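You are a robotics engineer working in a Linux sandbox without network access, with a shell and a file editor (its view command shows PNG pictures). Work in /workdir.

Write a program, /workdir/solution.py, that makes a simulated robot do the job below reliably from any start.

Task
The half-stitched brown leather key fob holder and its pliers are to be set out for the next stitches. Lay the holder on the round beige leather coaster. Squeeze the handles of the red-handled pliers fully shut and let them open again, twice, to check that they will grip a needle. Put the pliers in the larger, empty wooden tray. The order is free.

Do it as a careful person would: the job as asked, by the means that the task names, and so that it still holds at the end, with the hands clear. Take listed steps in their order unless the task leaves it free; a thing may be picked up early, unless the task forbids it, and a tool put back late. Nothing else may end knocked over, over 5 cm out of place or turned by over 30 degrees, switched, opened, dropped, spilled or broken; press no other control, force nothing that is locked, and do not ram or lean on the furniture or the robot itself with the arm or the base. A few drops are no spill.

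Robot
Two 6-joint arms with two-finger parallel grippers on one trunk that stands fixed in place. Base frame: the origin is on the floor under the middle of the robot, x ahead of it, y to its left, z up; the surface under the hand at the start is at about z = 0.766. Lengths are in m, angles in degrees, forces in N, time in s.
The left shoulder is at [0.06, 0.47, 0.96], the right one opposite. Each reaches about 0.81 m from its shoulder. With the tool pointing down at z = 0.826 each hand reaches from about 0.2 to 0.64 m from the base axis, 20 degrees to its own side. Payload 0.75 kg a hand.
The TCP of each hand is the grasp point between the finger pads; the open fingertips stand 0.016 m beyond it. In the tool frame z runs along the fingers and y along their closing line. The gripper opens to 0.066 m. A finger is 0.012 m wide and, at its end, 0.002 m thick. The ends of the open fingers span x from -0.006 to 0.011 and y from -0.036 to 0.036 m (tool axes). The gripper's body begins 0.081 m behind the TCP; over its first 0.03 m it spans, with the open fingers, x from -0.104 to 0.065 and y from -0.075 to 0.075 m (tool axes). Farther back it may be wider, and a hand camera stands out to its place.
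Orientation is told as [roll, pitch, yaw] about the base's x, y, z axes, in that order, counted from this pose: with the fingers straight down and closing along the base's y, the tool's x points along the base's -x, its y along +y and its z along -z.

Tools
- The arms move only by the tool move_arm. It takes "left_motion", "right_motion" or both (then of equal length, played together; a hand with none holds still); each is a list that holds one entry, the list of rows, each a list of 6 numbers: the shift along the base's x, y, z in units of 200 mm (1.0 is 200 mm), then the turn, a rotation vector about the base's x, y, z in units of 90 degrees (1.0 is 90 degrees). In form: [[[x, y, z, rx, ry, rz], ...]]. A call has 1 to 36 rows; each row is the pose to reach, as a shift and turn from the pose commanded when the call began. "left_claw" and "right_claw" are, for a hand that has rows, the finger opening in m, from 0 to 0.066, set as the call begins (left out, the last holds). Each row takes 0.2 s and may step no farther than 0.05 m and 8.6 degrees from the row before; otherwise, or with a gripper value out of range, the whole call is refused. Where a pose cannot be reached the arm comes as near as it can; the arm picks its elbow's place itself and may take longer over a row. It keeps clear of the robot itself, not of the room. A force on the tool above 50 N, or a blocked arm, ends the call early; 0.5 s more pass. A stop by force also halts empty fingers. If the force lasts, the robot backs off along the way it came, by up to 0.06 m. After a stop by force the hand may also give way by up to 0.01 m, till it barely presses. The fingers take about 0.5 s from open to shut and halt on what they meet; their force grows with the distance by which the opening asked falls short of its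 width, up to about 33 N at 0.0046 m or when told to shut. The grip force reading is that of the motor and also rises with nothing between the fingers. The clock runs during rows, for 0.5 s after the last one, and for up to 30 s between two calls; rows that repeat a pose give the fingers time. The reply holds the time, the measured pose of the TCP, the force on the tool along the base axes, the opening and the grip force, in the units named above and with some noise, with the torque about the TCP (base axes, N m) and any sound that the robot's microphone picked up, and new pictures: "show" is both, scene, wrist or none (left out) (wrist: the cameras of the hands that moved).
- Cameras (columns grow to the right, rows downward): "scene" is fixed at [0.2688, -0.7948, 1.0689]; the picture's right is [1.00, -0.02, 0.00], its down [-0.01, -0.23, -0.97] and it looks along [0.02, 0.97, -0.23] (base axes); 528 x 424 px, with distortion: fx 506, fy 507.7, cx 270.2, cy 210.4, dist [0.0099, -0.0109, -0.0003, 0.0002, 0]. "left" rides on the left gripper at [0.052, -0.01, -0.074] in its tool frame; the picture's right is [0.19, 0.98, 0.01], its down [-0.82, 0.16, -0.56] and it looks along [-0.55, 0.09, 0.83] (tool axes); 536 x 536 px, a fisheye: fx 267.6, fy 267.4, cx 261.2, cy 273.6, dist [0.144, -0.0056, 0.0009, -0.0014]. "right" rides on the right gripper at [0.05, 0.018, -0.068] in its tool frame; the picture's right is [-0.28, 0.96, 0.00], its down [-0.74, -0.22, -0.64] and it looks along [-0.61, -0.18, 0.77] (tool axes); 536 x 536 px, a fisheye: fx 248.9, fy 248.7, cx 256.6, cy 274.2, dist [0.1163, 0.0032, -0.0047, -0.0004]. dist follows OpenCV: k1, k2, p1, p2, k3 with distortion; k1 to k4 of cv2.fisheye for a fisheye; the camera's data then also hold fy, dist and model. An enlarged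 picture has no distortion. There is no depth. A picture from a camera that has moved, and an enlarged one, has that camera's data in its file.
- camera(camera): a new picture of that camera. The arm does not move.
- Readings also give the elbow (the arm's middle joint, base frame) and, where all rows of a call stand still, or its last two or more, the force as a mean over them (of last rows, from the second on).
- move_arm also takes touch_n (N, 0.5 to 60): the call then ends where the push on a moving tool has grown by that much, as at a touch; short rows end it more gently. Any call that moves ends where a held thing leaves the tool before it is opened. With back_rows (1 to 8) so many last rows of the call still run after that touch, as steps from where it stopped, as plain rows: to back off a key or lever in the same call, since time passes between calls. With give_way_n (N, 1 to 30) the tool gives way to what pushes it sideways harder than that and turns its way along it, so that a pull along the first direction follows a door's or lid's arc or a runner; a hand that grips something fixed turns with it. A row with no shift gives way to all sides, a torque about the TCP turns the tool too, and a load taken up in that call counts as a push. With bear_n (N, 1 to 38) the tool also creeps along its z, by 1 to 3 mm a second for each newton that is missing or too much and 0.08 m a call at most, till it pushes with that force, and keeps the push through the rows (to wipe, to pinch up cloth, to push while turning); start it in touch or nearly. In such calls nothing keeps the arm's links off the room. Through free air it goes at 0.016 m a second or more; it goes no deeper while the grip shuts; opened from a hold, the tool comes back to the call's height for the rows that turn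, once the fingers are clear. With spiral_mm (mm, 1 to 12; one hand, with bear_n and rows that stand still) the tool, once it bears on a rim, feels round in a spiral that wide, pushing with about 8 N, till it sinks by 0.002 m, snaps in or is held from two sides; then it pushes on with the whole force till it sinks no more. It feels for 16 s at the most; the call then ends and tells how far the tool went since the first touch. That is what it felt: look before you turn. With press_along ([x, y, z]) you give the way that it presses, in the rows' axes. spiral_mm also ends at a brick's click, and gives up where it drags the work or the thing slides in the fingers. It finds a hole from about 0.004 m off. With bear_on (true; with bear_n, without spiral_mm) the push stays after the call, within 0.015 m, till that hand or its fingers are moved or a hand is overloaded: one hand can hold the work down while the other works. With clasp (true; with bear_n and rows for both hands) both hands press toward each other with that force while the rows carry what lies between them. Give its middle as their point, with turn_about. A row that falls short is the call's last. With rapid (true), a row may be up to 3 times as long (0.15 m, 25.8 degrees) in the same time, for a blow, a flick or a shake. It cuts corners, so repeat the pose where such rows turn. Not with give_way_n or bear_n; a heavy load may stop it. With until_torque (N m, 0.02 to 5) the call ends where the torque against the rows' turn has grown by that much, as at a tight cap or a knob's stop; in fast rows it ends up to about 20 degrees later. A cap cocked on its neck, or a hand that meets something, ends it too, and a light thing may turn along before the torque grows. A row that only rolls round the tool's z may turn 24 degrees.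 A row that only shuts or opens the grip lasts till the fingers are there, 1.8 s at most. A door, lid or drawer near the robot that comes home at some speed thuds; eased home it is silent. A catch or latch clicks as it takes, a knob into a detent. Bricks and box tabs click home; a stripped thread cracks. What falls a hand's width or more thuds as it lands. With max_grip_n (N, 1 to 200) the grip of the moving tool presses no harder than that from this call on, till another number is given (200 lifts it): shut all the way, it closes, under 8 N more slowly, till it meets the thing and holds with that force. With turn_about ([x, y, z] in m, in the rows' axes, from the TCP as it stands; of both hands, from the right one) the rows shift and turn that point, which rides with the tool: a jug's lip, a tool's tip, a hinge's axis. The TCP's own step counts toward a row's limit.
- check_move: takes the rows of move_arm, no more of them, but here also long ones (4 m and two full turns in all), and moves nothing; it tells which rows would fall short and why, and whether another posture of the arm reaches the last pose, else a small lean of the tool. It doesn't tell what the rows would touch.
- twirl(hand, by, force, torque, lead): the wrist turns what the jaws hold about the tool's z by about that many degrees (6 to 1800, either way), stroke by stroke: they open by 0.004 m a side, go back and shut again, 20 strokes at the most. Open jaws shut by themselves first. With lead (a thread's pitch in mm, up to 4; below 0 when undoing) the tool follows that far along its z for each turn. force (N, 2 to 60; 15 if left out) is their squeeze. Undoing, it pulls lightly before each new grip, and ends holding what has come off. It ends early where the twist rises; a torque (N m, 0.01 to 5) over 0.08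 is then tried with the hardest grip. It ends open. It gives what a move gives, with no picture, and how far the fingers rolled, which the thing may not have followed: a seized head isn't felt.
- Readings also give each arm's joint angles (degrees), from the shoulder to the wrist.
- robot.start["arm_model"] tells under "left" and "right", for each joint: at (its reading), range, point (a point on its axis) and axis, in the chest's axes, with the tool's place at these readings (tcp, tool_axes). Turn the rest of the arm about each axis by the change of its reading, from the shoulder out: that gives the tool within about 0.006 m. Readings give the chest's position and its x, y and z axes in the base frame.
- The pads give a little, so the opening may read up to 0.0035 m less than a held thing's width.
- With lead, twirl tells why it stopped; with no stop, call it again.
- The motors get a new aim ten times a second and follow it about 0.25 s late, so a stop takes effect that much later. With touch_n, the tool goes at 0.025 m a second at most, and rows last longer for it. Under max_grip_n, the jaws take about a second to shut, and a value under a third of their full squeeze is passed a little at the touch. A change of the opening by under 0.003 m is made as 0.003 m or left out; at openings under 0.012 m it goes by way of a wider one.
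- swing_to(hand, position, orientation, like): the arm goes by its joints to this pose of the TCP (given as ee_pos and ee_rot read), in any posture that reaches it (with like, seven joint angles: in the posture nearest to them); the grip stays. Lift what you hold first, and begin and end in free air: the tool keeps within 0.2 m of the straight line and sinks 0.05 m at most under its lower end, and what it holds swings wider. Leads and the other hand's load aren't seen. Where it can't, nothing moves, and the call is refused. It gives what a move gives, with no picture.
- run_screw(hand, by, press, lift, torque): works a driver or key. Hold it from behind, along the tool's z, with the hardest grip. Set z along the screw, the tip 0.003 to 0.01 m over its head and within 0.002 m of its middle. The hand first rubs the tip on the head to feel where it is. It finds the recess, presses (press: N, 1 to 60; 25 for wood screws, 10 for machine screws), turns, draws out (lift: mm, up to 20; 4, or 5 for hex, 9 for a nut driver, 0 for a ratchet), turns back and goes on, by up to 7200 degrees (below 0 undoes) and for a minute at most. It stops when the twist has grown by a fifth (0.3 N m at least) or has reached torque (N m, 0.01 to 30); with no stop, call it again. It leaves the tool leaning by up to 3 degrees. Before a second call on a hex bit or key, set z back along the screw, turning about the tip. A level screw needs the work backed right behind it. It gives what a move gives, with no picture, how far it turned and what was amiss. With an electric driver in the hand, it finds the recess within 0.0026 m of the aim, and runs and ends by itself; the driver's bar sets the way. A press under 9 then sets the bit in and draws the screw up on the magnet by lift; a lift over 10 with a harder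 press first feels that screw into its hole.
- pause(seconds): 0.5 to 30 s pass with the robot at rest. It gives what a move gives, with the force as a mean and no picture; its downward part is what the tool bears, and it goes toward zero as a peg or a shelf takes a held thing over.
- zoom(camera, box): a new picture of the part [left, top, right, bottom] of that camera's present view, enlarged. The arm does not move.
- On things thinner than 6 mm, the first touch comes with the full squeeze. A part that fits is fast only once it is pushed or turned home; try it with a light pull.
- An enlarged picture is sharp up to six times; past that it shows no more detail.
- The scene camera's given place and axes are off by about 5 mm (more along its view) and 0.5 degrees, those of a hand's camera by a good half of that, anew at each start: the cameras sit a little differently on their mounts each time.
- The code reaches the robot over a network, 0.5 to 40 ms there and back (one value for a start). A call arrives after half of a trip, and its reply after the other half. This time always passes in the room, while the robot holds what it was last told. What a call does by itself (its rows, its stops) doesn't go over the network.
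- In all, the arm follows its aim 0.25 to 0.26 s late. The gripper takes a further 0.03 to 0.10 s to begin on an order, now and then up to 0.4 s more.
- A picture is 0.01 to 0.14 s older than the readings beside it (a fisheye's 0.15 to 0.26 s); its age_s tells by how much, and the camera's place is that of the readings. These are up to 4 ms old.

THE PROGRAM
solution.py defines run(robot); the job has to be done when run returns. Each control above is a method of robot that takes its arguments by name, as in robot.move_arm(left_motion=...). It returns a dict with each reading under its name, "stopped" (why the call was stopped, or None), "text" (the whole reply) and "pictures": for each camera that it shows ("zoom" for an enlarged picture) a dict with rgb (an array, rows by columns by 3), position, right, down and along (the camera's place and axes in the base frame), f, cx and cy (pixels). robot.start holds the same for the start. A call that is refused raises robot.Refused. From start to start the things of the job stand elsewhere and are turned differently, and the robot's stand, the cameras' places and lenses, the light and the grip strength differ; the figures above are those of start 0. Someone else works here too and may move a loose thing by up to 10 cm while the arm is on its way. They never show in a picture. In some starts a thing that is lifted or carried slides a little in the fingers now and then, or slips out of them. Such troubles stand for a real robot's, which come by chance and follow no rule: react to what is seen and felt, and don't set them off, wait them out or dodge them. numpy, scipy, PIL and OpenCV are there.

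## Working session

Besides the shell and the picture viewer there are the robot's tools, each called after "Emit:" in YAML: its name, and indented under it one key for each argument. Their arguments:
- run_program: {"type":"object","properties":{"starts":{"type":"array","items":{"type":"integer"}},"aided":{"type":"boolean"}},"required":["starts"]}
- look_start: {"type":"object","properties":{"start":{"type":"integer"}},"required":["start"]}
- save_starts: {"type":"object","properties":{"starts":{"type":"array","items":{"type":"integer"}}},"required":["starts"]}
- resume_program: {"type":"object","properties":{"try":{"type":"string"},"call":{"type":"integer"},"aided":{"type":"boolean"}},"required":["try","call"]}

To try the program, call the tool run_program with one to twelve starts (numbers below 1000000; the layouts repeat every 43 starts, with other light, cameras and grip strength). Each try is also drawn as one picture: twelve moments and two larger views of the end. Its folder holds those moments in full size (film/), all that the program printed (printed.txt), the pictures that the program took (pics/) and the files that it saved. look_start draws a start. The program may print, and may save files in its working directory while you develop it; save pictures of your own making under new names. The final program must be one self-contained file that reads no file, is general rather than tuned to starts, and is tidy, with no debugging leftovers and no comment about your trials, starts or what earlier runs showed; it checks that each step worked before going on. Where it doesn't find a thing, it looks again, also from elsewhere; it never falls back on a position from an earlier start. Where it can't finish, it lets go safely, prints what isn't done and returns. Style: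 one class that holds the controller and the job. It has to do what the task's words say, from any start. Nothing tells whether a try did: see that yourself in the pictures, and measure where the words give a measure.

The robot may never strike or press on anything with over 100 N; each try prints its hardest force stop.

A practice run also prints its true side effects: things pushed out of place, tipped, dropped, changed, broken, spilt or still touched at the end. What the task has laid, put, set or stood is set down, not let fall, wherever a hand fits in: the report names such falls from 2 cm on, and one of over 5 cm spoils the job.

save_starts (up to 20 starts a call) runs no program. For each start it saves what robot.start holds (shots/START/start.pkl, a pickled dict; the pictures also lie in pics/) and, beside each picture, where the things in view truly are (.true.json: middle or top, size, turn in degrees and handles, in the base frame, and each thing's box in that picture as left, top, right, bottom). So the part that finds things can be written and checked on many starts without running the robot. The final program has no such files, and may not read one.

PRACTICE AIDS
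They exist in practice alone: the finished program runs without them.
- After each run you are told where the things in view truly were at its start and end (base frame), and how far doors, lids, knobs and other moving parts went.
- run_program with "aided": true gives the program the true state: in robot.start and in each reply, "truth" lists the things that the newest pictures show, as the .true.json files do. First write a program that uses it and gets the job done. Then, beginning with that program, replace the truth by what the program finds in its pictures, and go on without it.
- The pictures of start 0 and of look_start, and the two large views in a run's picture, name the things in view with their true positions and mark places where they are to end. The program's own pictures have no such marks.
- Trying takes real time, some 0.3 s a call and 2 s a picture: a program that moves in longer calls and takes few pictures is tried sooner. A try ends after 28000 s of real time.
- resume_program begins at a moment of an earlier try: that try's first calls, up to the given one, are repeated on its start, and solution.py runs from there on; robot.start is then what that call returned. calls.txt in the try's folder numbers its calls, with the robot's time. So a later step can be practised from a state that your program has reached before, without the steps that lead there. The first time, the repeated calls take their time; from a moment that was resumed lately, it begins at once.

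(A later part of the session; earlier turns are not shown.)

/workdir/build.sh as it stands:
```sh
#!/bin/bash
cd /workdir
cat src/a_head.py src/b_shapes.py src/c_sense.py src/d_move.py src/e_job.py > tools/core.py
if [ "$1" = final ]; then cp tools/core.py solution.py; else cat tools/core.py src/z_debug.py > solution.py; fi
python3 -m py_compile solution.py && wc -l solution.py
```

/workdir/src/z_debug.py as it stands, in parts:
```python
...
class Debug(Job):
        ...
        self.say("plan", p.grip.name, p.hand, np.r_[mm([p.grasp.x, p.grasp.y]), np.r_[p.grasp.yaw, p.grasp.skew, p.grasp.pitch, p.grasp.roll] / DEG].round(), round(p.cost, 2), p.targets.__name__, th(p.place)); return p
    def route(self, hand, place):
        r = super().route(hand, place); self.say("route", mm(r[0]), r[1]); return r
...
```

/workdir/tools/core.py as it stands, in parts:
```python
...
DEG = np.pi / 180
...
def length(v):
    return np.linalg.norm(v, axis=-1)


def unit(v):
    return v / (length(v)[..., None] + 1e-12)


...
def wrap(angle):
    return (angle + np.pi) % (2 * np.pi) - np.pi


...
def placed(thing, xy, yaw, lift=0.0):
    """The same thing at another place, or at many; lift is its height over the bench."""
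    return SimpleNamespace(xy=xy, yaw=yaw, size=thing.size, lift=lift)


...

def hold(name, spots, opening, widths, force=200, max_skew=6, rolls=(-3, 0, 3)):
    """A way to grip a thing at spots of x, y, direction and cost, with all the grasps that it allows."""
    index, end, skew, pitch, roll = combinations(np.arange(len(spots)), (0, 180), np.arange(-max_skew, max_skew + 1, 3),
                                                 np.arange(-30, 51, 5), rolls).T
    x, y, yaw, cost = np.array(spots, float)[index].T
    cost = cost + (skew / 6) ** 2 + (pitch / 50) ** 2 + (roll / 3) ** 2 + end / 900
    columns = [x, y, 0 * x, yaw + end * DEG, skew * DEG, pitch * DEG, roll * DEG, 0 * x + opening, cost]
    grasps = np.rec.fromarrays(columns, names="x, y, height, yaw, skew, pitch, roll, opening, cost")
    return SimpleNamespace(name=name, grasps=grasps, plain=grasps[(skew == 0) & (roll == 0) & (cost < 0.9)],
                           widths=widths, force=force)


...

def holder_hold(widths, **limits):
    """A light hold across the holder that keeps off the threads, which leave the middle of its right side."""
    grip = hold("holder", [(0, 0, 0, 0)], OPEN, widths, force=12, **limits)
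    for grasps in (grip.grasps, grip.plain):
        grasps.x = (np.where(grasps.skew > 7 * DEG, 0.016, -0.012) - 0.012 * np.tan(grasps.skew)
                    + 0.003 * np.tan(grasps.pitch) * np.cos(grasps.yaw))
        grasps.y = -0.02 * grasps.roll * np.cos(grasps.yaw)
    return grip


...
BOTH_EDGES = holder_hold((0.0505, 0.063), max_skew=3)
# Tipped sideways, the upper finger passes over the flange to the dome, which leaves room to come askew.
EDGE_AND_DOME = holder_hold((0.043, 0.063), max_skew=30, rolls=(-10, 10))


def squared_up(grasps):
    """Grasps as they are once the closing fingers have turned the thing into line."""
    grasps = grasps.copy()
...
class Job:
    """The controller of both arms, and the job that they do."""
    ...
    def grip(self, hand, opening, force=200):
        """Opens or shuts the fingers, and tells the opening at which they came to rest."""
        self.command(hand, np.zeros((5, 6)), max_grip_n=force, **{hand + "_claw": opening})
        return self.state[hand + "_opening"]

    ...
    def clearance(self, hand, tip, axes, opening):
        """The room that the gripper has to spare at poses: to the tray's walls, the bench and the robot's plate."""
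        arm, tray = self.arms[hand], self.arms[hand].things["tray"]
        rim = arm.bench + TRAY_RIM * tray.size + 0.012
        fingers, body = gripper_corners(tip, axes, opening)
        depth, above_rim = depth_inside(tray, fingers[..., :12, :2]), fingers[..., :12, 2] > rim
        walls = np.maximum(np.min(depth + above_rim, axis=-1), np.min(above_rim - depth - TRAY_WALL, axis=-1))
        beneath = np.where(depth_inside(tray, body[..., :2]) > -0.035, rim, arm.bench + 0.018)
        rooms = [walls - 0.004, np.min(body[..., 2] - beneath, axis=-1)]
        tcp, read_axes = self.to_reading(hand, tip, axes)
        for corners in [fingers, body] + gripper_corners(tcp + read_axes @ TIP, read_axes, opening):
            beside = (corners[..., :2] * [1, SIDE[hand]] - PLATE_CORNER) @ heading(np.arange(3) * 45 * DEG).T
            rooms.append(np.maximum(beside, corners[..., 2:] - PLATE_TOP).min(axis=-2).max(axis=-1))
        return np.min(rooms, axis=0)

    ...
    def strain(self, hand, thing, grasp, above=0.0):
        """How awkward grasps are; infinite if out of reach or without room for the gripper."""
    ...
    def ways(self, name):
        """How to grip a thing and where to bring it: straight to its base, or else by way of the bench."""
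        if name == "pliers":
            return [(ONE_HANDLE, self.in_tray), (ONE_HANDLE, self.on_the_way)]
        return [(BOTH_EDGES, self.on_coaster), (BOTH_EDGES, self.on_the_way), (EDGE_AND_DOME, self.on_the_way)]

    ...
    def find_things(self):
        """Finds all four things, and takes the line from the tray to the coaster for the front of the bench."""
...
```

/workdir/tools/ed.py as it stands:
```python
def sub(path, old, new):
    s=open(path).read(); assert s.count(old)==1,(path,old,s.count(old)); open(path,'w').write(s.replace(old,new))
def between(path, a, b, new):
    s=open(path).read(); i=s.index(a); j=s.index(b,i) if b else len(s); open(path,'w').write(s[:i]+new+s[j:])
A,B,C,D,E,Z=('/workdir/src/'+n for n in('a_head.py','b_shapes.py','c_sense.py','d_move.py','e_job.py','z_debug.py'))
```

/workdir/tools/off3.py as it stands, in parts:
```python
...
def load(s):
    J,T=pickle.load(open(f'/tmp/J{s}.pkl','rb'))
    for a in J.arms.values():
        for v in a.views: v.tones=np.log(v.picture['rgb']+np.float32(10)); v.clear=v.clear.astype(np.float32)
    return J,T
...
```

Emit:
run_program:
  starts: [31]
  aided: true

```text
start 31: the program ran to its end; ended at 321 s after 169 calls; force stops 0; side effects: none; picture: runs/029_start31/film.png
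truly, at the start (base frame, m): leather key fob holder middle [0.657, 0.059, 0.865], turned -144.0 degrees; leather coaster blank middle [0.426, 0.272, 0.854], turned -127.0 degrees; pliers handle middle [0.459, -0.014, 0.858], turned to 11.0 degrees (shut 11.0, open 0.0); needle-nose pliers middle [0.463, -0.041, 0.857], turned -12.0 degrees; finished work tray middle [0.43, -0.38, 0.865], turned -68.0 degrees; spare harness needle middle [0.515, 0.199, 0.853], turned -120.0 degrees; opened needle packet middle [0.594, 0.295, 0.853], its own corners [[0.552, 0.325, 0.852], [0.567, 0.25, 0.852], [0.636, 0.264, 0.852], [0.621, 0.339, 0.852]], 100% lying open; thread burner button middle [0.632, -0.185, 0.871], slid to -0.0 (shut 0.0, open 0.002); thread burner middle [0.631, -0.171, 0.861], turned -86.0 degrees; bone folder middle [0.641, 0.215, 0.856], turned -21.0 degrees; waxed thread middle [0.613, -0.01, 0.854]; clamp screw middle [0.6, 0.377, 0.943], turned to 0.0 degrees (shut 0.0, open 720.0); thread tail middle [0.662, 0.017, 0.853]; lid middle [0.471, 0.521, 0.983], turned -120.0 degrees; harness needle middle [0.671, -0.044, 0.853], turned 161.0 degrees; waxed thread middle [0.701, 0.082, 0.855]
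truly, at the end (base frame, m): leather key fob holder middle [0.427, 0.273, 0.869], turned 101.0 degrees; leather coaster blank middle [0.427, 0.271, 0.854], turned -127.0 degrees; pliers handle middle [0.452, -0.361, 0.864], turned to 11.0 degrees (shut 11.0, open 0.0); needle-nose pliers middle [0.441, -0.386, 0.863], turned -43.0 degrees; finished work tray middle [0.43, -0.38, 0.865], turned -68.0 degrees; lid middle [0.471, 0.521, 0.983], turned -120.0 degrees; car key fob lock button middle [0.416, 0.289, 0.873], slid to -0.0 (shut 0.0, open 0.001); black dye bottle middle [0.471, 0.521, 0.92], turned -120.0 degrees; car key fob unlock button middle [0.43, 0.292, 0.873], slid to -0.0 (shut 0.0, open 0.001); car key fob middle [0.427, 0.271, 0.866], turned 101.0 degrees; thread tail middle [0.397, 0.232, 0.856]; pen pot middle [0.431, -0.661, 0.909], turned 134.0 degrees; clamp jaw middle [0.595, 0.46, 0.944], slid to 0.0 (shut 0.0, open 0.009); clamp screw middle [0.6, 0.377, 0.943], turned to 0.0 degrees (shut 0.0, open 720.0); spare harness needle middle [0.515, 0.199, 0.853], turned -120.0 degrees; opened needle packet middle [0.594, 0.295, 0.853], its own corners [[0.552, 0.325, 0.852], [0.567, 0.25, 0.852], [0.636, 0.264, 0.852], [0.621, 0.339, 0.852]], 100% lying open
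truly, parts that move: pliers handle turns from 11 (shut) to 0 (open) degrees: 11 at the start, -0 to 11 on the way, 11 at the end; thread burner button slides from 0 (shut) to 2 (open) mm: -0 at the start, -0 to -0 on the way, -0 at the end; clamp screw turns from 0 (shut) to 720 (open) degrees: 0 at the start, 0 to 0 on the way, 0 at the end; clamp jaw slides from 0 (shut) to 9 (open) mm: 0 at the start, 0 to 0 on the way, 0 at the end; car key fob lock button slides from 0 (shut) to 1 (open) mm: -0 at the start, -0 to -0 on the way, -0 at the end; car key fob unlock button slides from 0 (shut) to 1 (open) mm: -0 at the start, -0 to -0 on the way, -0 at the end
Trouble: slip
calls 169 cpu 75
```

```bash
cd /workdir && grep -n -v "cal \|TRUE held" runs/029_start31/log.txt | sed -n '/plan holder/,$p' | cut -c1-210 | head -120; grep "see holder\|cal " runs/029_start31/log.txt | head -8
```

```text
103:[81 t164] plan holder left [ -5.   4.   0. -18.  45. -10.] 28.32 on_the_way xy [484.1 -59.5] yaw -63.8 size 1.088 lift 0.0
104:[82 t168]   move right [ 418.6 -341.4  200. ] err [ 2.4  0.4 -1.4] [ 0.  -0.5  0.1] F [0.8, 0.4, -7.2] open 66.0 str 474.3
105:[83 t171]   move right [ 270. -420.  200.] err [-1.7 -0.   2.5] [ 1.1 -0.1 -0.5] F [10.4, 3.5, 5.7] open 66.0 str 377.4
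106:[84 t173]   move left [389.9 292.8 204. ] err [ 0.3  2.  -4.3] [ 0.4  0.6 -0.3] F [-13.4, 9.0, -9.4] open 66.0 str 487.3
107:[85 t174]   move left [389.9 292.8 150. ] err [ 0.2  0.3 -1.5] [-0.1 -0.  -0.4] F [2.3, -1.1, 7.3] open 66.0 str 455.0
109:[86 t175] same coaster left 1 xy [424.6 274.5] yaw 1.5 size 1.092 lift 0.0 score 0.98/0.98 seen 1.00 []
110:[86 t175] plan holder left [ -5.   4.   0. -18.  45. -10.] 28.32 on_the_way xy [484.1 -59.5] yaw -63.8 size 1.088 lift 0.0
111:[87 t181]   move left [637.3  80.3 119.3] err [-12.6   9.8 -11.8] [1.4 0.2 0.3] F [-22.3, 23.6, -3.9] open 66.0 str 600.4
113:[88 t182]   not confirmed holder xy [645.8  81.2] yaw 26.2 size 1.111 lift 0.0 score 0.13/0.13 seen 1.00
114:[88 t182] see holder left 1 xy [658.4  62.8] yaw 37.1 size 1.113 lift 0.0 score 0.72/0.72 seen 1.00 [0.61, 0.25, 0.0]
115:[88 t182] plan holder left [ -2.   4.   0. -30.  45. -10.] 41.62 on_the_way xy [478.4 -57.2] yaw -62.9 size 1.113 lift 0.0
116:[89 t186]   move left [654.2  64.5  69.3] err [-1.5  2.2  1.7] [-0.8 -0.5  0.1] F [-2.3, 0.9, 3.7] open 66.0 str 600.7
118:[90 t187] same holder left 1 xy [658.3  62.9] yaw 37.1 size 1.122 lift 0.0 score 0.73/0.73 seen 1.00 []
119:[91 t189]   move left [654.1  64.6  44.3] err [ 0.7 -0.8 -0.5] [-0.2 -0.1 -0.3] F [-22.6, 22.0, -0.5] open 66.0 str 600.9
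121:[92 t190] same holder left 1 xy [658.5  62.9] yaw 37.8 size 1.136 lift 0.0 score 0.67/0.67 seen 1.00 []
122:[93 t192]   move left [654.2  64.6  22.3] err [ 0.5 -1.7  2.9] [-0.2 -0.5 -0.1] F [-1.5, 2.5, 4.1] open 66.0 str 599.4
123:[94 t194]   move left [654.2  64.6   5.3] err [ 0.7 -0.8  3.8] [ 0.3 -0.9 -0.6] F [19.5, -20.1, 7.6] open 65.8 str 596.4
124:[95 t195] touch -0.2
125:[96 t197] grip left 0.0 -> 55.1 10.4 tip [653.8  63.9   8.8]
126:[96 t197]   TRUE shut needle [ 441. -386.  863.] y-43.0 t0 leathe [665.  62. 865.] y-163.0 t0 joint 11.0
127:[97 t197] route [-15.   0.] False
129:[98 t198]   move left [653.8  63.9  28.3] err [ 2.5 -2.1 15.4] [-0.9 -0.6  0.2] F [-16.3, 15.6, -4.3] open 55.1 str 601.4
131:[99 t204]   move left [480.8 -53.4  28.3] err [-2.   1.5  1.7] [-0.3  2.1 -0. ] F [-16.8, 15.8, 0.8] open 55.1 str 539.4
133:[100 t205]   move left [480.8 -53.4  22.3] err [-1.  -1.3 -0.4] [-0.2 -0.2  0.1] F [4.9, -3.8, 4.4] open 55.1 str 536.6
135:[101 t207]   move left [480.8 -53.4   5.3] err [-0.6 -1.5  5.4] [-0.3 -0.4 -0.1] F [-0.6, 0.6, 6.2] open 55.1 str 535.4
137:[102 t208] touch 1.4
138:[103 t210] grip left 66.0 -> 66.0 0.0 tip [480.9 -54.6  11. ]
139:[104 t212]   move left [480.9 -54.6  40. ] err [ 1.   0.3 -4.1] [0.6 0.4 0.1] F [-1.2, -0.5, -9.7] open 66.0 str 540.9
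140:[105 t215]   move left [469.1 -69.7  51.6] err [-13.2  11.2  20. ] [-1.4 -1.  -0.2] F [-11.9, 14.3, -5.3] open 66.0 str 602.5
142:[106 t215]   not confirmed holder xy [475.6 -55.4] yaw -53.0 size 1.043 lift 0.0 score 0.13/0.13 seen 1.00
143:[106 t215] see holder left 1 xy [487.  -67.9] yaw -53.0 size 1.121 lift 0.0 score 0.69/0.69 seen 0.99 [0.33, 0.18, 0.0]
144:[107 t218]   move left [455.8 -58.4 110. ] err [-10.3   9.9  -8.1] [ 0.7  0.4 -0.3] F [0.2, -0.7, -8.6] open 66.0 str 600.8
145:[107 t218] plan holder left [-10.  -0.   0.   0.  30.   0.] 0.67 on_coaster xy [424.6 274.5] yaw -33.0 size 1.121 lift 0.0
146:[108 t219]   move left [445.5 -48.5 150. ] err [-11.8  13.1  14.3] [-0.7 -0.7 -0.2] F [-5.0, 6.1, -7.4] open 66.0 str 603.8
147:[109 t223]   move left [389.4 293.4 150. ] err [-3.3 -0.9  9.9] [-0.5 -0.5 -0.4] F [14.5, -8.5, 2.4] open 66.0 str 456.8
149:[110 t224] same coaster left 1 xy [424.3 274.6] yaw 0.7 size 1.089 lift 0.0 score 0.98/0.98 seen 1.00 []
150:[110 t224] plan holder left [-10.  -0.   0.   0.  30.   0.] 0.69 on_coaster xy [424.3 274.6] yaw -33.0 size 1.121 lift 0.0
151:[111 t228]   move left [480.1 -58.7 160. ] err [ -9.   13.2 -11.1] [0.3 0.1 0.2] F [8.1, -9.1, 6.9] open 66.0 str 601.0
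152:[112 t229]   move left [480.1 -58.7 112.5] err [-2.9  2.  -5.6] [ 0.8  0.2 -0. ] F [-20.1, 24.3, -5.5] open 66.0 str 600.1
154:[113 t230] same holder left 1 xy [486.  -66.8] yaw -52.9 size 1.103 lift 0.0 score 0.70/0.70 seen 1.00 []
155:[113 t230] plan holder left [-10.  -0.   0.   0.  30.   0.] 0.65 on_coaster xy [424.3 274.6] yaw -32.9 size 1.103 lift 0.0
156:[114 t232]   move left [479.1 -57.7  62.5] err [-0.8  1.3  4.6] [-0.4 -0.4 -0.2] F [23.3, -29.1, 2.0] open 66.0 str 584.1
158:[115 t233] same holder left 1 xy [486.3 -67. ] yaw -53.0 size 1.116 lift 0.0 score 0.73/0.73 seen 1.00 []
159:[116 t235]   move left [479.4 -57.9  37.5] err [-1.4  1.6  1.7] [-0.1 -0.1 -0.1] F [-5.8, 5.4, 2.4] open 66.0 str 578.8
161:[117 t235] same holder left 1 xy [486.6 -67.4] yaw -52.7 size 1.127 lift 0.0 score 0.65/0.65 seen 1.00 []
162:[118 t237]   move left [479.6 -58.2  15.5] err [-1.3 -0.2 -2.1] [-0.  -0.  -0.3] F [-4.5, 7.4, 2.0] open 66.0 str 576.3
163:[119 t239]   move left [479.6 -58.2  -1.5] err [-0.  -0.4  4.1] [-0.2 -0.1  0.2] F [2.6, -4.3, 10.8] open 65.8 str 574.7
164:[120 t240] touch 0.1
165:[121 t242] grip left 0.0 -> 62.1 11.0 tip [480.2 -58.7   3.5]
166:[121 t242]   TRUE shut needle [ 441. -386.  863.] y-43.0 t0 leathe [485. -69. 866.] y126.0 t0 joint 11.0
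167:[122 t242] route [ 0. 15.] False
169:[123 t243]   move left [480.2 -58.7  21.5] err [ 2.  -2.3  4.9] [-0.4 -0.3 -0.1] F [-1.0, 1.7, -9.1] open 62.1 str 580.3
170:[124 t246] STOP the left hand was stopped: stopped in row 9 (left hand): the held thing left the tool; the commanded pose is now the measured one 24 F [-4.6, 5.7, -2.1] open 11.7 tip [445.9  46.9 883. ]
171:[124 t246] TROUBLE the left hand was stopped: stopped in row 9 (left hand): the held thing left the tool; the
173:[125 t248] grip left 0.0 -> 0.0 16.2 tip [445.8  47.   31.5]
174:[125 t248]   TRUE shut needle [ 441. -386.  863.] y-43.0 t0 leathe [457. -19. 866.] y131.0 t1 joint 11.0
175:[127 t250] grip left 66.0 -> 66.0 0.1 tip [446.4  46.1  32. ]
176:[128 t251]   move left [446.4  46.1  50. ] err [-0.   1.1 -6.3] [0.4 0.3 0.1] F [2.8, -1.3, -8.4] open 66.0 str 479.1
177:[129 t253]   move left [446.4  47.2 110. ] err [ 1.3 -1.9 -0.6] [ 0.2 -0.   0.2] F [0.8, 1.4, -9.3] open 66.0 str 502.5
178:[129 t253] plan holder left [-12.  -0.   0.   0.  10.   0.] 1.56 on_coaster xy [424.3 274.6] yaw -85.9 size 1.127 lift 0.0
179:[130 t254]   move left [447.7  45.3 150. ] err [0.4 0.5 1.1] [ 0.  -0.   0.2] F [0.9, 0.8, -8.9] open 66.0 str 519.5
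180:[131 t257]   move left [389.  293.5 150. ] err [-0.7  1.2  6.5] [-0.5 -0.5 -0.2] F [14.1, -8.4, 3.0] open 66.0 str 455.2
182:[132 t258] same coaster left 1 xy [424.2 274.5] yaw 0.4 size 1.088 lift 0.0 score 0.98/0.98 seen 1.00 []
183:[132 t258] plan holder left [-12.  -0.   0.   0.  10.   0.] 1.56 on_coaster xy [424.2 274.5] yaw -85.9 size 1.127 lift 0.0
184:[133 t261]   move left [444.9  48.  156.6] err [ 1.9  0.1 -8.6] [0.9 0.5 0.5] F [-21.0, 24.6, -11.3] open 66.0 str 598.1
185:[134 t263]   move left [444.9  48.  110.9] err [ 1.7 -1.9 -0.5] [-0.3 -0.3 -0.2] F [22.8, -24.1, 7.1] open 66.0 str 578.8
187:[135 t263]   not confirmed holder xy [449.3  45.9] yaw -41.9 size 1.184 lift 0.0 score 0.01/0.01 seen 1.00
188:[135 t263] see holder left 1 xy [457.3 -16.3] yaw -49.4 size 1.094 lift 0.0 score 0.70/0.70 seen 0.93 [0.33, 0.24, 0.0]
189:[135 t263] plan holder left [-11.  -0.   0.   0.  15.   0.] 0.57 on_coaster xy [424.2 274.5] yaw -79.4 size 1.094 lift 0.0
190:[136 t267]   move left [449.3  -7.   61.3] err [-3.4  0.7 -0.1] [ 0.   0.1 -0.1] F [-17.7, 23.2, -3.3] open 66.0 str 583.2
192:[137 t267] same holder left 1 xy [457.8 -16.4] yaw -48.8 size 1.108 lift 0.0 score 0.66/0.66 seen 1.00 []
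193:[138 t269]   move left [449.6  -7.1  36.3] err [-1.4  1.7  2.5] [-0.2 -0.1 -0.4] F [3.2, -4.5, 5.3] open 66.0 str 576.9
195:[139 t270] same holder left 1 xy [458.  -16.7] yaw -48.9 size 1.117 lift 0.0 score 0.62/0.62 seen 1.00 []
196:[140 t272]   move left [449.8  -7.3  14.3] err [ 0.7 -0.3 -1.6] [-0.2 -0.3 -0. ] F [-0.2, 0.2, 4.5] open 66.0 str 573.9
197:[141 t274]   move left [449.8  -7.3  -2.7] err [-0.1 -0.3  4.3] [-0.2 -0.4  0.2] F [0.6, -1.1, 9.9] open 65.8 str 570.8
198:[142 t275] touch 0.3
199:[143 t277] grip left 0.0 -> 62.4 10.6 tip [448.7  -7.4   2.2]
200:[143 t277]   TRUE shut needle [ 441. -386.  863.] y-43.0 t0 leathe [456. -18. 865.] y131.0 t1 joint 11.0
201:[144 t277] route [15. 15.] False
203:[145 t278]   move left [448.7  -7.4  20.3] err [ 2.1 -2.4  2.5] [-0.5 -0.4  0. ] F [-1.1, 1.0, -9.9] open 62.4 str 575.9
205:[146 t283]   move left [422.  286.5  20.3] err [-2.  -3.7 12.8] [-1.1  0.6  0.1] F [14.9, -6.0, -4.6] open 62.4 str 400.1
207:[147 t284]   move left [422.  286.5  18.1] err [-1.1 -0.2 -2.2] [-0.4  0.  -0.1] F [2.8, -0.8, 6.8] open 62.4 str 393.7
209:[148 t286]   move left [422.  286.5   1.1] err [1.8 0.5 4. ] [-0.1 -0.5  0. ] F [2.2, -0.1, 12.7] open 62.4 str 391.7
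211:[149 t287] touch 0.0
212:[150 t289] grip left 66.0 -> 66.0 0.0 tip [423.5 286.8   5. ]
213:[151 t290]   move left [423.5 286.8  40. ] err [-0.2  0.6 -2.9] [0.3 0.4 0.1] F [-1.1, 0.2, -9.8] open 66.0 str 402.9
214:[152 t292]   move left [413.8 267.7  48. ] err [ 0.  -0.3 -0.1] [ 0.1 -0.2 -0.4] F [-13.6, 8.4, -2.8] open 66.0 str 422.0
216:[153 t293] same holder left 1 xy [426.8 276.1] yaw -79.4 size 1.107 lift 3.8 score 0.65/0.65 seen 1.00 []
217:[154 t295]   move left [413.9 267.5 110. ] err [-1.1 -0.3 -3. ] [0.1 0.1 0. ] F [-0.1, -0.3, -9.3] open 66.0 str 446.7
218:[155 t296]   move left [412.8 267.1 150. ] err [ 1.5 -1.2  0.9] [ 0.1 -0.   0.3] F [0.4, 0.9, -8.6] open 66.0 str 471.0
219:[156 t300]   move left [390.9 296.8 150. ] err [-0.4 -0.   1.1] [ 0.8  0.  -0.6] F [14.7, -7.9, 2.4] open 66.0 str 456.0
221:[157 t300] same holder left 1 xy [426.4 276.1] yaw -78.9 size 1.104 lift 3.8 score 0.79/0.79 seen 1.00 []
222:[157 t300] same coaster left 1 xy [425.3 273.8] yaw 1.7 size 1.086 lift 0.0 score 0.83/0.83 seen 0.82 []
223:[158 t302]   move left [390.6 296.8 199.2] err [ 0.1  1.2 -3.2] [ 0.2 -0.   0.5] F [-1.0, -0.2, -9.7] open 66.0 str 482.9
224:[159 t304]   move left [270.  420.  199.2] err [-0.  -0.7  1.3] [ 0.4 -0.1 -0.6] F [11.4, -5.1, 6.0] open 66.0 str 375.6
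225:[160 t306]   move right [ 387.8 -357.3  202.5] err [-0.5 -1.2 -4.8] [ 0.2  0.4 -0.4] F [-11.9, -3.8, -6.2] open 66.0 str 464.6
226:[161 t308]   move right [ 387.8 -357.3  150. ] err [ 0.8  1.6 -1.5] [ 0.2 -0.8  0.2] F [0.9, -0.2, 6.7] open 66.0 str 432.2
228:[162 t308] same pliers right 1 xy [ 464.2 -386.9] yaw -46.8 size 1.096 lift 8.0 score 0.82/0.82 seen 1.00 []
229:[162 t308] same tray right 1 xy [ 424.7 -368.9] yaw 114.2 size 1.030 lift 0.0 score 0.90/0.90 seen 0.79 []
230:[163 t310]   move right [ 388.6 -355.7  200. ] err [-0.9 -2.1 -1.1] [ 0.1 -0.4 -0. ] F [2.1, 1.3, -7.9] open 66.0 str 461.3
231:[164 t313]   move right [ 270. -420.  200.] err [0.6 1.8 0.3] [ 0.  -0.4 -0.1] F [11.1, 3.4, 4.6] open 66.0 str 377.0
232:[165 t315]   move left [390.5 296.9 200.5] err [-1.   1.6 -4.2] [0.4 0.8 0.7] F [-13.9, 7.4, -9.3] open 66.0 str 483.2
233:[166 t316]   move left [390.5 296.9 150. ] err [-0.5 -0.2 -1.3] [-0.1  0.  -0.4] F [2.6, -1.3, 7.6] open 66.0 str 452.9
235:[167 t317] same holder left 1 xy [426.3 276.2] yaw -79.1 size 1.104 lift 3.8 score 0.78/0.78 seen 1.00 []
236:[167 t317] same coaster left 1 xy [425.  273.8] yaw 3.4 size 1.086 lift 0.0 score 0.86/0.86 seen 0.82 []
237:[168 t319]   move left [389.9 296.7 199.3] err [-0.5 -1.  -3.7] [ 0.2  0.5 -0.4] F [0.9, 0.1, -8.9] open 66.0 str 482.4
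238:[169 t321]   move left [270.  420.  199.3] err [ 0.6 -1.1  2. ] [ 0.1 -0.1 -0.2] F [10.6, -3.7, 4.9] open 66.0 str 376.4
[16 t28]   cal right 498 [-0.1 -0.1  5.1  0.5  5.4  0.3  0.   0. ] 850.3 mount [ 50.4   7.3 -66.1]
[29 t50]   cal left 656 [ 0.4 -0.2  0.7  0.7  2.4  0.  -0.1 -0. ] 850.0 mount [ 51.9 -14.1 -71.7]
[30 t54] see holder right 6 xy [644.1  80.5] yaw 36.2 size 1.088 lift 0.0 score 0.60/0.60 seen 1.00 [0.33, 0.31, 0.0]
[33 t88]   cal right 751 [-0.  -0.2  5.   0.5  5.4  0.4  0.   0. ] 850.4 mount [ 50.4   7.3 -66.1]
[36 t94]   cal right 937 [-0.  -0.2  5.   0.5  5.4  0.4  0.1  0. ] 850.4 mount [ 50.4   7.3 -66.1]
[38 t98]   cal right 1176 [ 0.  -0.2  5.   0.6  5.4  0.4  0.1  0. ] 850.3 mount [ 50.4   7.3 -66.1]
[40 t100]   cal right 1380 [ 0.1 -0.2  5.   0.6  5.4  0.4  0.1 -0. ] 850.4 mount [ 50.4   7.3 -66.1]
[51 t119]   cal right 1438 [ 0.  -0.2  5.   0.6  5.4  0.4  0.1 -0. ] 850.6 mount [ 50.4   7.3 -66.1]
```

Emit:
save_starts:
  starts: [30,31,32,33,34,35,36,37,38,39]

```text
shots/30: start.pkl, pics/000_scene.true.json, pics/000_right.true.json, pics/000_left.true.json
shots/31: start.pkl, pics/000_scene.true.json, pics/000_right.true.json, pics/000_left.true.json
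shots/32: start.pkl, pics/000_scene.true.json, pics/000_right.true.json, pics/000_left.true.json
shots/33: start.pkl, pics/000_scene.true.json, pics/000_right.true.json, pics/000_left.true.json
shots/34: start.pkl, pics/000_scene.true.json, pics/000_right.true.json, pics/000_left.true.json
shots/35: start.pkl, pics/000_scene.true.json, pics/000_right.true.json, pics/000_left.true.json
shots/36: start.pkl, pics/000_scene.true.json, pics/000_right.true.json, pics/000_left.true.json
shots/37: start.pkl, pics/000_scene.true.json, pics/000_right.true.json, pics/000_left.true.json
shots/38: start.pkl, pics/000_scene.true.json, pics/000_right.true.json, pics/000_left.true.json
shots/39: start.pkl, pics/000_scene.true.json, pics/000_right.true.json, pics/000_left.true.json
```

```bash
cd /workdir && cat tools/off3.py | head -40; python3 -c "
import json,glob,pickle
d=json.load(open(glob.glob('shots/0/pics/*scene.true.json')[0]))
d=d if isinstance(d,list) else d.get('things',d)
for t in d:
    if 'holder' in t['name'] or 'fob' in t['name'] or 'finished' in t['name'] or 'bone' in t['name']: print(t)
st=pickle.load(open('shots/0/start.pkl','rb')); print(st['arm_model']['left'])
"; cat runs/028_start31/calls.txt | tail -8 | cut -c1-200
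```

```text
import sys,time,pickle; sys.path.insert(0,'/workdir/tools')
from off1 import *
def load(s):
    J,T=pickle.load(open(f'/tmp/J{s}.pkl','rb'))
    for a in J.arms.values():
        for v in a.views: v.tones=np.log(v.picture['rgb']+np.float32(10)); v.clear=v.clear.astype(np.float32)
    return J,T
def patch(J,v,xy,yaw,size,z,half=0.055,step=0.0004):
    arm=J.arms[v.hand]; (p,),(a,)=J.cameras(v.hand,[v],arm.errors)
    plane=xy+size*turned(grid((0,0),half,step),yaw); r=at_height(plane,arm.bench+z*size)-p
    im=sample(v.picture['rgb'],to_pixels(v.picture,r@a))
    d=p-at_height(xy,arm.bench); 
    return np.ascontiguousarray(im[::-1,::-1]),turned(d[:2],-yaw)/d[2],d[2]
def overlay(im,edges,half=0.055,step=0.0004,col=(0,255,0)):
    for e in edges:
        i,j=(half-e[:2])/step-1; cv2.circle(im,(int(round(j)),int(round(i))),1,col,-1)
if __name__=='__main__':
  ims=[]
  for s in sys.argv[1:]:
    J,T=load(s); xy,yaw,sz=truth_of(T,'holder')
    for h in SIDE:
        arm=J.arms[h]
        f=J.find('holder',arm.views[:6],xy,0.04)[0]
        P=[(patch(J,v,f.xy,yaw,sz,0.0225),k) for k,v in enumerate(arm.views)]
        P=sorted([p for p in P if p[0][0].mean()>30],key=lambda p:length(p[0][1]))[:3]
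        for (im,sl,z),k in P:
            im=(255*(im/255.)**0.6).astype(np.uint8)
            ims.append((im,f'{s}{h}{k} {sl} {z:.2f}'))
  sheet(ims,'view/a.png',6,(275,275))
{'name': 'leather key fob holder', 'centre': [0.597, 0.079, 0.777], 'size': [0.079, 0.058, 0.023], 'yaw': -148.0, 'tilt': 0, 'foot_top_z': [0.766, 0.788], 'box': [417, 243, 460, 263]}
{'name': 'finished work tray', 'centre': [0.356, -0.15, 0.778], 'size': [0.198, 0.138, 0.025], 'yaw': 56.0, 'tilt': 0, 'foot_top_z': [0.766, 0.79], 'box': [241, 269, 395, 359]}
{'name': 'bone folder', 'centre': [0.592, 0.22, 0.769], 'size': [0.144, 0.022, 0.005], 'yaw': -25.0, 'tilt': 0, 'foot_top_z': [0.765, 0.772], 'box': [378, 229, 449, 239]}
{'at': [41.98, 14.19, 0.0, 88.91, -0.03, 77.61, 41.86], 'range': [[-175.0, 175.0], [-104.0, 70.0], [0.0, 0.0], [2.0, 178.0], [-175.0, 175.0], [-105.0, 126.0], [-175.0, 175.0]], 'point': [[0.06, 0.47, -0.048], [0.06, 0.47, 0.0], [0.06, 0.47, 0.0], [0.1576, 0.3822, 0.2762], [0.3024, 0.2519, 0.2309], [0.3748, 0.1867, 0.2082], [0.3739, 0.1877, 0.1035]], 'axis': [[0.0, 0.0, -1.0], [0.6689, 0.7434, 0.0], [0.0, 0.0, 0.0], [0.6689, 0.7434, 0.0], [-0.724, 0.6515, 0.2267], [0.669, 0.7433, 0.0006], [0.0088, -0.0087, 0.9999]], 'slides': [False, False, False, False, False, False, False], 'tcp': [0.3731, 0.1885, 0.0085], 'tool_axes': [[-1.0, 0.0013, 0.008], [0.0014, 1.0, 0.0087], [-0.008, 0.0087, -0.9999]]}
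75 161.6 s move_arm
76 164.1 s move_arm
77 165.6 s move_arm
78 167.0 s move_arm
79 171.7 s move_arm
80 172.4 s move_arm
81 174.3 s move_arm
82 176.2 s move_arm
```

```bash
cd /workdir && cat > tools/envelope.py <<'EOF'
import sys,pickle,json,glob; sys.path.insert(0,'/workdir/tools')
from core import *
np.set_printoptions(suppress=True, precision=1, linewidth=220)
def truth(s):
    T={}
    for f in glob.glob(f"/workdir/shots/{s}/pics/*.true.json"):
        d=json.load(open(f))
        for t in (d if isinstance(d,list) else d.get("things",d)): T[t["name"]]=t
    return T
def make(s):
    st=pickle.load(open(f"/workdir/shots/{s}/start.pkl","rb")); T=truth(s)
    J=Job(SimpleNamespace(start=st)); H=T['leather key fob holder']
    def th(t,size,dy=0): return SimpleNamespace(xy=np.array(t['centre'][:2]),yaw=(t.get('yaw',0)+dy)*DEG,size=size,lift=0.0)
    things=dict(holder=th(H,H['size'][0]/0.079,180),tray=th(T['finished work tray'],T['finished work tray']['size'][0]/0.198),
                coaster=th(T['leather coaster blank'],1.0),pliers=th(T['finished work tray'],1.0))
    for a in J.arms.values(): a.things=things; a.bench=T['finished work tray']['foot_top_z'][0]
    J.room=np.ones((1200,1200),np.float32); J.survey=lambda n:None; J.find_things()
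    return J
def margin(J,grip,hand):
    """how much farther out the holder could lie"""
    t=J.arms[hand].things['holder']; out=unit(t.xy-J.arms[hand].shoulder[:2]); lo,hi=-0.2,0.2
    for _ in range(9):
        m=(lo+hi)/2
        if np.isfinite(J.strain(hand,placed(t,t.xy+m*out,t.yaw),grip.grasps)).any(): lo=m
        else: hi=m
    return lo*1000
if __name__=='__main__':
  for s in range(40):
    try: J=make(s)
    except KeyError as e: print(s,'no',e); continue
    t=J.arms['left'].things['holder']; o=[]
    for h in J.hands:
        v=t.xy-J.arms[h].shoulder[:2]; off=wrap(2*(t.yaw-np.arctan2(v[1],v[0])))/2/DEG
        o.append(f"{h[0]} r{length(v):.3f} off{off:4.0f} m "+" ".join(f"{margin(J,g,h):4.0f}" for g,_ in J.ways('holder')[1:]))
    print(s,f"b{J.arms['left'].bench:.3f} s{t.size:.2f}",' | '.join(o),flush=True)
EOF
OMP_NUM_THREADS=1 python3 tools/envelope.py
```

```text
0 b0.766 s1.00 l r0.664 off  68 m  -20   57 | r r0.768 off -14 m  -19  -17
1 b0.855 s1.13 l r0.711 off  55 m  -18   34 | r r0.955 off -12 m -200 -200
2 b0.783 s1.01 r r0.810 off  -6 m  -50  -49 | l r0.684 off  72 m  -45   37
3 b0.754 s0.97 r r0.716 off  -6 m   34   34 | l r0.674 off  79 m  -54   25
4 b0.745 s0.97 r r0.666 off  -9 m   78   79 | l r0.748 off  74 m -122  -44
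5 b0.849 s1.11 l r0.673 off  65 m   -7   67 | r r0.900 off  -7 m -131 -131
6 b0.842 s1.09 r r0.718 off -11 m   50   49 | l r0.698 off  73 m  -56   33
7 b0.746 s0.97 r r0.665 off  -8 m   76   81 | l r0.640 off  84 m  -28   45
8 b0.844 s1.10 l r0.683 off  69 m  -34   46 | r r0.802 off  -9 m  -34  -34
9 b0.749 s0.97 r r0.653 off -11 m   88   92 | l r0.711 off  76 m  -86   -8
10 b0.866 s1.11 r r0.687 off   3 m   81   84 | l r0.826 off  79 m -200 -117
11 b0.755 s0.97 r r0.584 off -10 m  164  165 | l r0.752 off  79 m -132  -53
12 b0.846 s1.10 r r0.663 off  -6 m  107  107 | l r0.748 off  78 m -121  -34
13 b0.740 s0.97 r r0.691 off  -5 m   51   55 | l r0.717 off  79 m -102  -25
14 b0.757 s0.99 l r0.664 off  77 m  -40   40 | r r0.760 off  -6 m   -9   -8
15 b0.856 s1.11 l r0.686 off  69 m  -38   41 | r r0.790 off  -9 m  -23  -23
16 b0.747 s0.96 l r0.625 off  78 m   -5   73 | r r0.718 off -10 m   26   26
17 b0.759 s0.99 r r0.639 off  -6 m  112  113 | l r0.718 off  81 m -101  -23
18 b0.789 s1.01 r r0.653 off  -7 m  108  109 | l r0.731 off  78 m -105  -21
19 b0.772 s1.01 l r0.682 off  74 m  -48   32 | r r0.776 off  -6 m  -20  -20
20 b0.757 s1.00 l r0.626 off  69 m   14   91 | r r0.821 off -11 m  -76  -73
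21 b0.742 s0.97 r r0.709 off  -8 m   30   35 | l r0.636 off  80 m  -20   56
22 b0.844 s1.10 l r0.690 off  70 m  -43   38 | r r0.839 off  -5 m  -69  -68
23 b0.729 s0.96 r r0.661 off  -8 m   73   77 | l r0.697 off  79 m  -84  -10
24 b0.773 s1.00 r r0.689 off -10 m   65   66 | l r0.726 off  73 m  -92  -11
25 b0.764 s0.99 l r0.543 off  42 m  163  199
26 b0.861 s1.11 l r0.635 off  67 m   20   96 | r r0.792 off -15 m  -38  -32
27 b0.754 s0.99 r r0.730 off  -7 m   20   20 | l r0.665 off  77 m  -42   37
28 b0.758 s0.97 r r0.483 off  32 m  199  199
29 b0.756 s0.99 r r0.604 off  -9 m  145  146 | l r0.743 off  79 m -123  -45
30 b0.781 s1.01 r r0.798 off  -6 m  -39  -38 | l r0.677 off  73 m  -40   41
31 b0.852 s1.11 r r0.798 off  -6 m  -28  -28 | l r0.725 off  71 m  -77    1
32 b0.828 s1.09 r r0.723 off  -2 m   36   50 | l r0.738 off  78 m -110  -23
33 b0.782 s1.01 r r0.728 off  -8 m   30   30 | l r0.679 off  76 m  -48   34
34 b0.820 s1.08 r r0.799 off -15 m  -36  -36 | l r0.657 off  65 m    7   80
35 b0.857 s1.13 l r0.654 off  58 m   26   89 | r r0.871 off -17 m -118 -112
36 b0.819 s1.08 l r0.675 off  69 m  -23   56 | r r0.825 off  -8 m  -58  -57
37 b0.732 s0.96 r r0.720 off  -4 m   16   20 | l r0.681 off  80 m  -69    5
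38 b0.832 s1.09 l r0.672 off  66 m   -9   67 | r r0.854 off  -9 m -127 -100
39 b0.742 s0.96 r r0.633 off -11 m  108  109 | l r0.741 off  75 m -117  -39
```

```bash
cd /workdir && rm -rf src_v3 && cp -r src src_v3 && python3 - <<'EOF'
import sys; sys.path.insert(0,'tools')
from ed import *
sub(B,'''def hold(name, spots, opening, widths, force=200, max_skew=6, rolls=(-3, 0, 3)):''','''def hold(name, spots, opening, widths, force=200, max_skew=6, pitches=range(-30, 46, 5), rolls=(-3, 0, 3)):''')
sub(B,'''np.arange(-30, 51, 5), rolls).T''','''pitches, rolls).T''')
sub(B,'''def holder_hold(widths, **limits):''','''def holder_hold(widths, x=-0.012, **limits):''')
sub(B,'''0.016, -0.012) - 0.012''','''0.016, x) - 0.012''')
sub(B,'''rolls=(-10, 10))
''','''rolls=(-10, 10))
# For the last of the arms' reach: the hand leans till its camera all but meets the bench.
FAR_EDGE_AND_DOME = holder_hold(EDGE_AND_DOME.widths, max_skew=30, pitches=(49, 51, 53), rolls=(-12, -10, 10, 12))
FAR_EDGES = holder_hold(BOTH_EDGES.widths, x=-0.024, max_skew=3, pitches=(45, 49, 51, 53))
''')
sub(D if 'arm.bench + 0.018' in open(D).read() else E,'arm.bench + 0.018','arm.bench + 0.01')
P=D if '(EDGE_AND_DOME, self.on_the_way)]' in open(D).read() else E
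sub(P,'''        return [(BOTH_EDGES, self.on_coaster), (BOTH_EDGES, self.on_the_way), (EDGE_AND_DOME, self.on_the_way)]''',
'''        grips = (BOTH_EDGES, EDGE_AND_DOME, FAR_EDGE_AND_DOME, FAR_EDGES)
        return [(BOTH_EDGES, self.on_coaster)] + [(grip, self.on_the_way) for grip in grips]''')
EOF
./build.sh && OMP_NUM_THREADS=1 python3 tools/envelope.py
```

```text
1344 solution.py
0 b0.766 s1.00 l r0.664 off  68 m  -20   57   66  -20 | r r0.768 off -14 m  -22  -17   -5    0
1 b0.855 s1.13 l r0.711 off  55 m  -24   34   55   -9 | r r0.955 off -12 m -200 -200 -200 -200
2 b0.783 s1.01 r r0.810 off  -6 m  -58  -56  -43  -33 | l r0.684 off  72 m  -45   37   45  -45
3 b0.754 s0.97 r r0.716 off  -6 m   27   30   39   48 | l r0.674 off  79 m  -54   25   30  -66
4 b0.745 s0.97 r r0.666 off  -9 m   73   76   84   91 | l r0.748 off  74 m -122  -44  -38 -129
5 b0.849 s1.11 l r0.673 off  65 m  -11   62   80   -2 | r r0.900 off  -7 m -143 -141 -120 -109
6 b0.842 s1.09 r r0.718 off -11 m   39   42   63   73 | l r0.698 off  73 m  -58   25   41  -55
7 b0.746 s0.97 r r0.665 off  -8 m   76   78   85 -200 | l r0.640 off  84 m  -28   45   19  -57
8 b0.844 s1.10 l r0.683 off  69 m  -34   46   63  -28 | r r0.802 off  -9 m  -45  -43  -22  -11
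9 b0.749 s0.97 r r0.653 off -11 m   88   91  100  107 | l r0.711 off  76 m  -86   -8   -2  -95
10 b0.866 s1.11 r r0.687 off   3 m   67   70   92  102 | l r0.826 off  79 m -200 -117 -102 -200
11 b0.755 s0.97 r r0.584 off -10 m  159  163  172  180 | l r0.752 off  79 m -132  -53  -48 -143
12 b0.846 s1.10 r r0.663 off  -6 m   94   95  116  128 | l r0.748 off  78 m -123  -34  -20 -122
13 b0.740 s0.97 r r0.691 off  -5 m   47   48   55  -37 | l r0.717 off  79 m -102  -25  -20 -116
14 b0.757 s0.99 l r0.664 off  77 m  -40   40   45  -48 | r r0.760 off  -6 m  -16  -14   -4    5
15 b0.856 s1.11 l r0.686 off  69 m  -38   41   59  -32 | r r0.790 off  -9 m  -34  -32  -10    0
16 b0.747 s0.96 l r0.625 off  78 m   -5   73   77  -17 | r r0.718 off -10 m   22   25   34   41
17 b0.759 s0.99 r r0.639 off  -6 m  105  108  119  127 | l r0.718 off  81 m -101  -23  -18 -116
18 b0.789 s1.01 r r0.653 off  -7 m  101  103  116 -200 | l r0.731 off  78 m -105  -21  -15 -111
19 b0.772 s1.01 l r0.682 off  74 m  -48   32   39  -52 | r r0.776 off  -6 m  -27  -26  -13 -200
20 b0.757 s1.00 l r0.626 off  69 m   14   91   98   13 | r r0.821 off -11 m  -80  -73  -64 -200
21 b0.742 s0.97 r r0.709 off  -8 m   30   33   40   47 | l r0.636 off  80 m  -20   56   60  -36
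22 b0.844 s1.10 l r0.690 off  70 m  -43   38   54  -38 | r r0.839 off  -5 m  -81  -80  -59  -47
23 b0.729 s0.96 r r0.661 off  -8 m   71   74   78   87 | l r0.697 off  79 m  -84  -10   -6 -102
24 b0.773 s1.00 r r0.689 off -10 m   59   62   75   83 | l r0.726 off  73 m  -92  -11   -4  -95
25 b0.764 s0.99 l r0.543 off  42 m  163  199  199  174
26 b0.861 s1.11 l r0.635 off  67 m   20   96  115   28 | r r0.792 off -15 m  -38  -33  -11   -5
27 b0.754 s0.99 r r0.730 off  -7 m   13   16   26   34 | l r0.665 off  77 m  -42   37   42  -52
28 b0.758 s0.97 r r0.483 off  32 m  199  199  199  199
29 b0.756 s0.99 r r0.604 off  -9 m  140  143  152  161 | l r0.743 off  79 m -123  -45  -39 -135
30 b0.781 s1.01 r r0.798 off  -6 m  -47  -45  -32 -200 | l r0.677 off  73 m  -40   41   49  -41
31 b0.852 s1.11 r r0.798 off  -6 m  -41  -40  -19   -6 | l r0.725 off  71 m  -80    1   18  -75
32 b0.828 s1.09 r r0.723 off  -2 m   36   38   55   66 | l r0.738 off  78 m -110  -23  -11 -111
33 b0.782 s1.01 r r0.728 off  -8 m   23   26   39   48 | l r0.679 off  76 m  -48   34   41  -52
34 b0.820 s1.08 r r0.799 off -15 m  -41  -36  -20  -14 | l r0.657 off  65 m    6   80   94    9
35 b0.857 s1.13 l r0.654 off  58 m   26   89  109   40 | r r0.871 off -17 m -118 -112  -90  -85
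36 b0.819 s1.08 l r0.675 off  69 m  -23   56   68  -22 | r r0.825 off  -8 m  -66  -64  -48 -200
37 b0.732 s0.96 r r0.720 off  -4 m   14   16   22   29 | l r0.681 off  80 m  -69    5    9  -87
38 b0.832 s1.09 l r0.672 off  66 m  -12   63   79   -6 | r r0.854 off  -9 m -127 -100  -74 -200
39 b0.742 s0.96 r r0.633 off -11 m  105  109  115  122 | l r0.741 off  75 m -117  -39  -34 -126
```

```bash
cd /workdir && cp src/z_debug.py /tmp/z_debug_plain.py && python3 - <<'EOF'
import sys; sys.path.insert(0,'tools')
from ed import *
sub(Z,'''    def route(self, hand, place):''','''    forced = True
    def ways(self, name):
        if name == "holder" and self.forced:
            return [(holder_hold(BOTH_EDGES.widths, x=-0.024, max_skew=3, pitches=(53,)), self.on_the_way),
                    (holder_hold(EDGE_AND_DOME.widths, max_skew=30, pitches=(53,), rolls=(-12, 12)), self.on_the_way)] + super().ways(name)
        return super().ways(name)
    def release(self, hand):
        if self.arms[hand].load.name == "holder": self.forced = False
        super().release(hand)
    def route(self, hand, place):''')
EOF
./build.sh
```

```text
1353 solution.py
```

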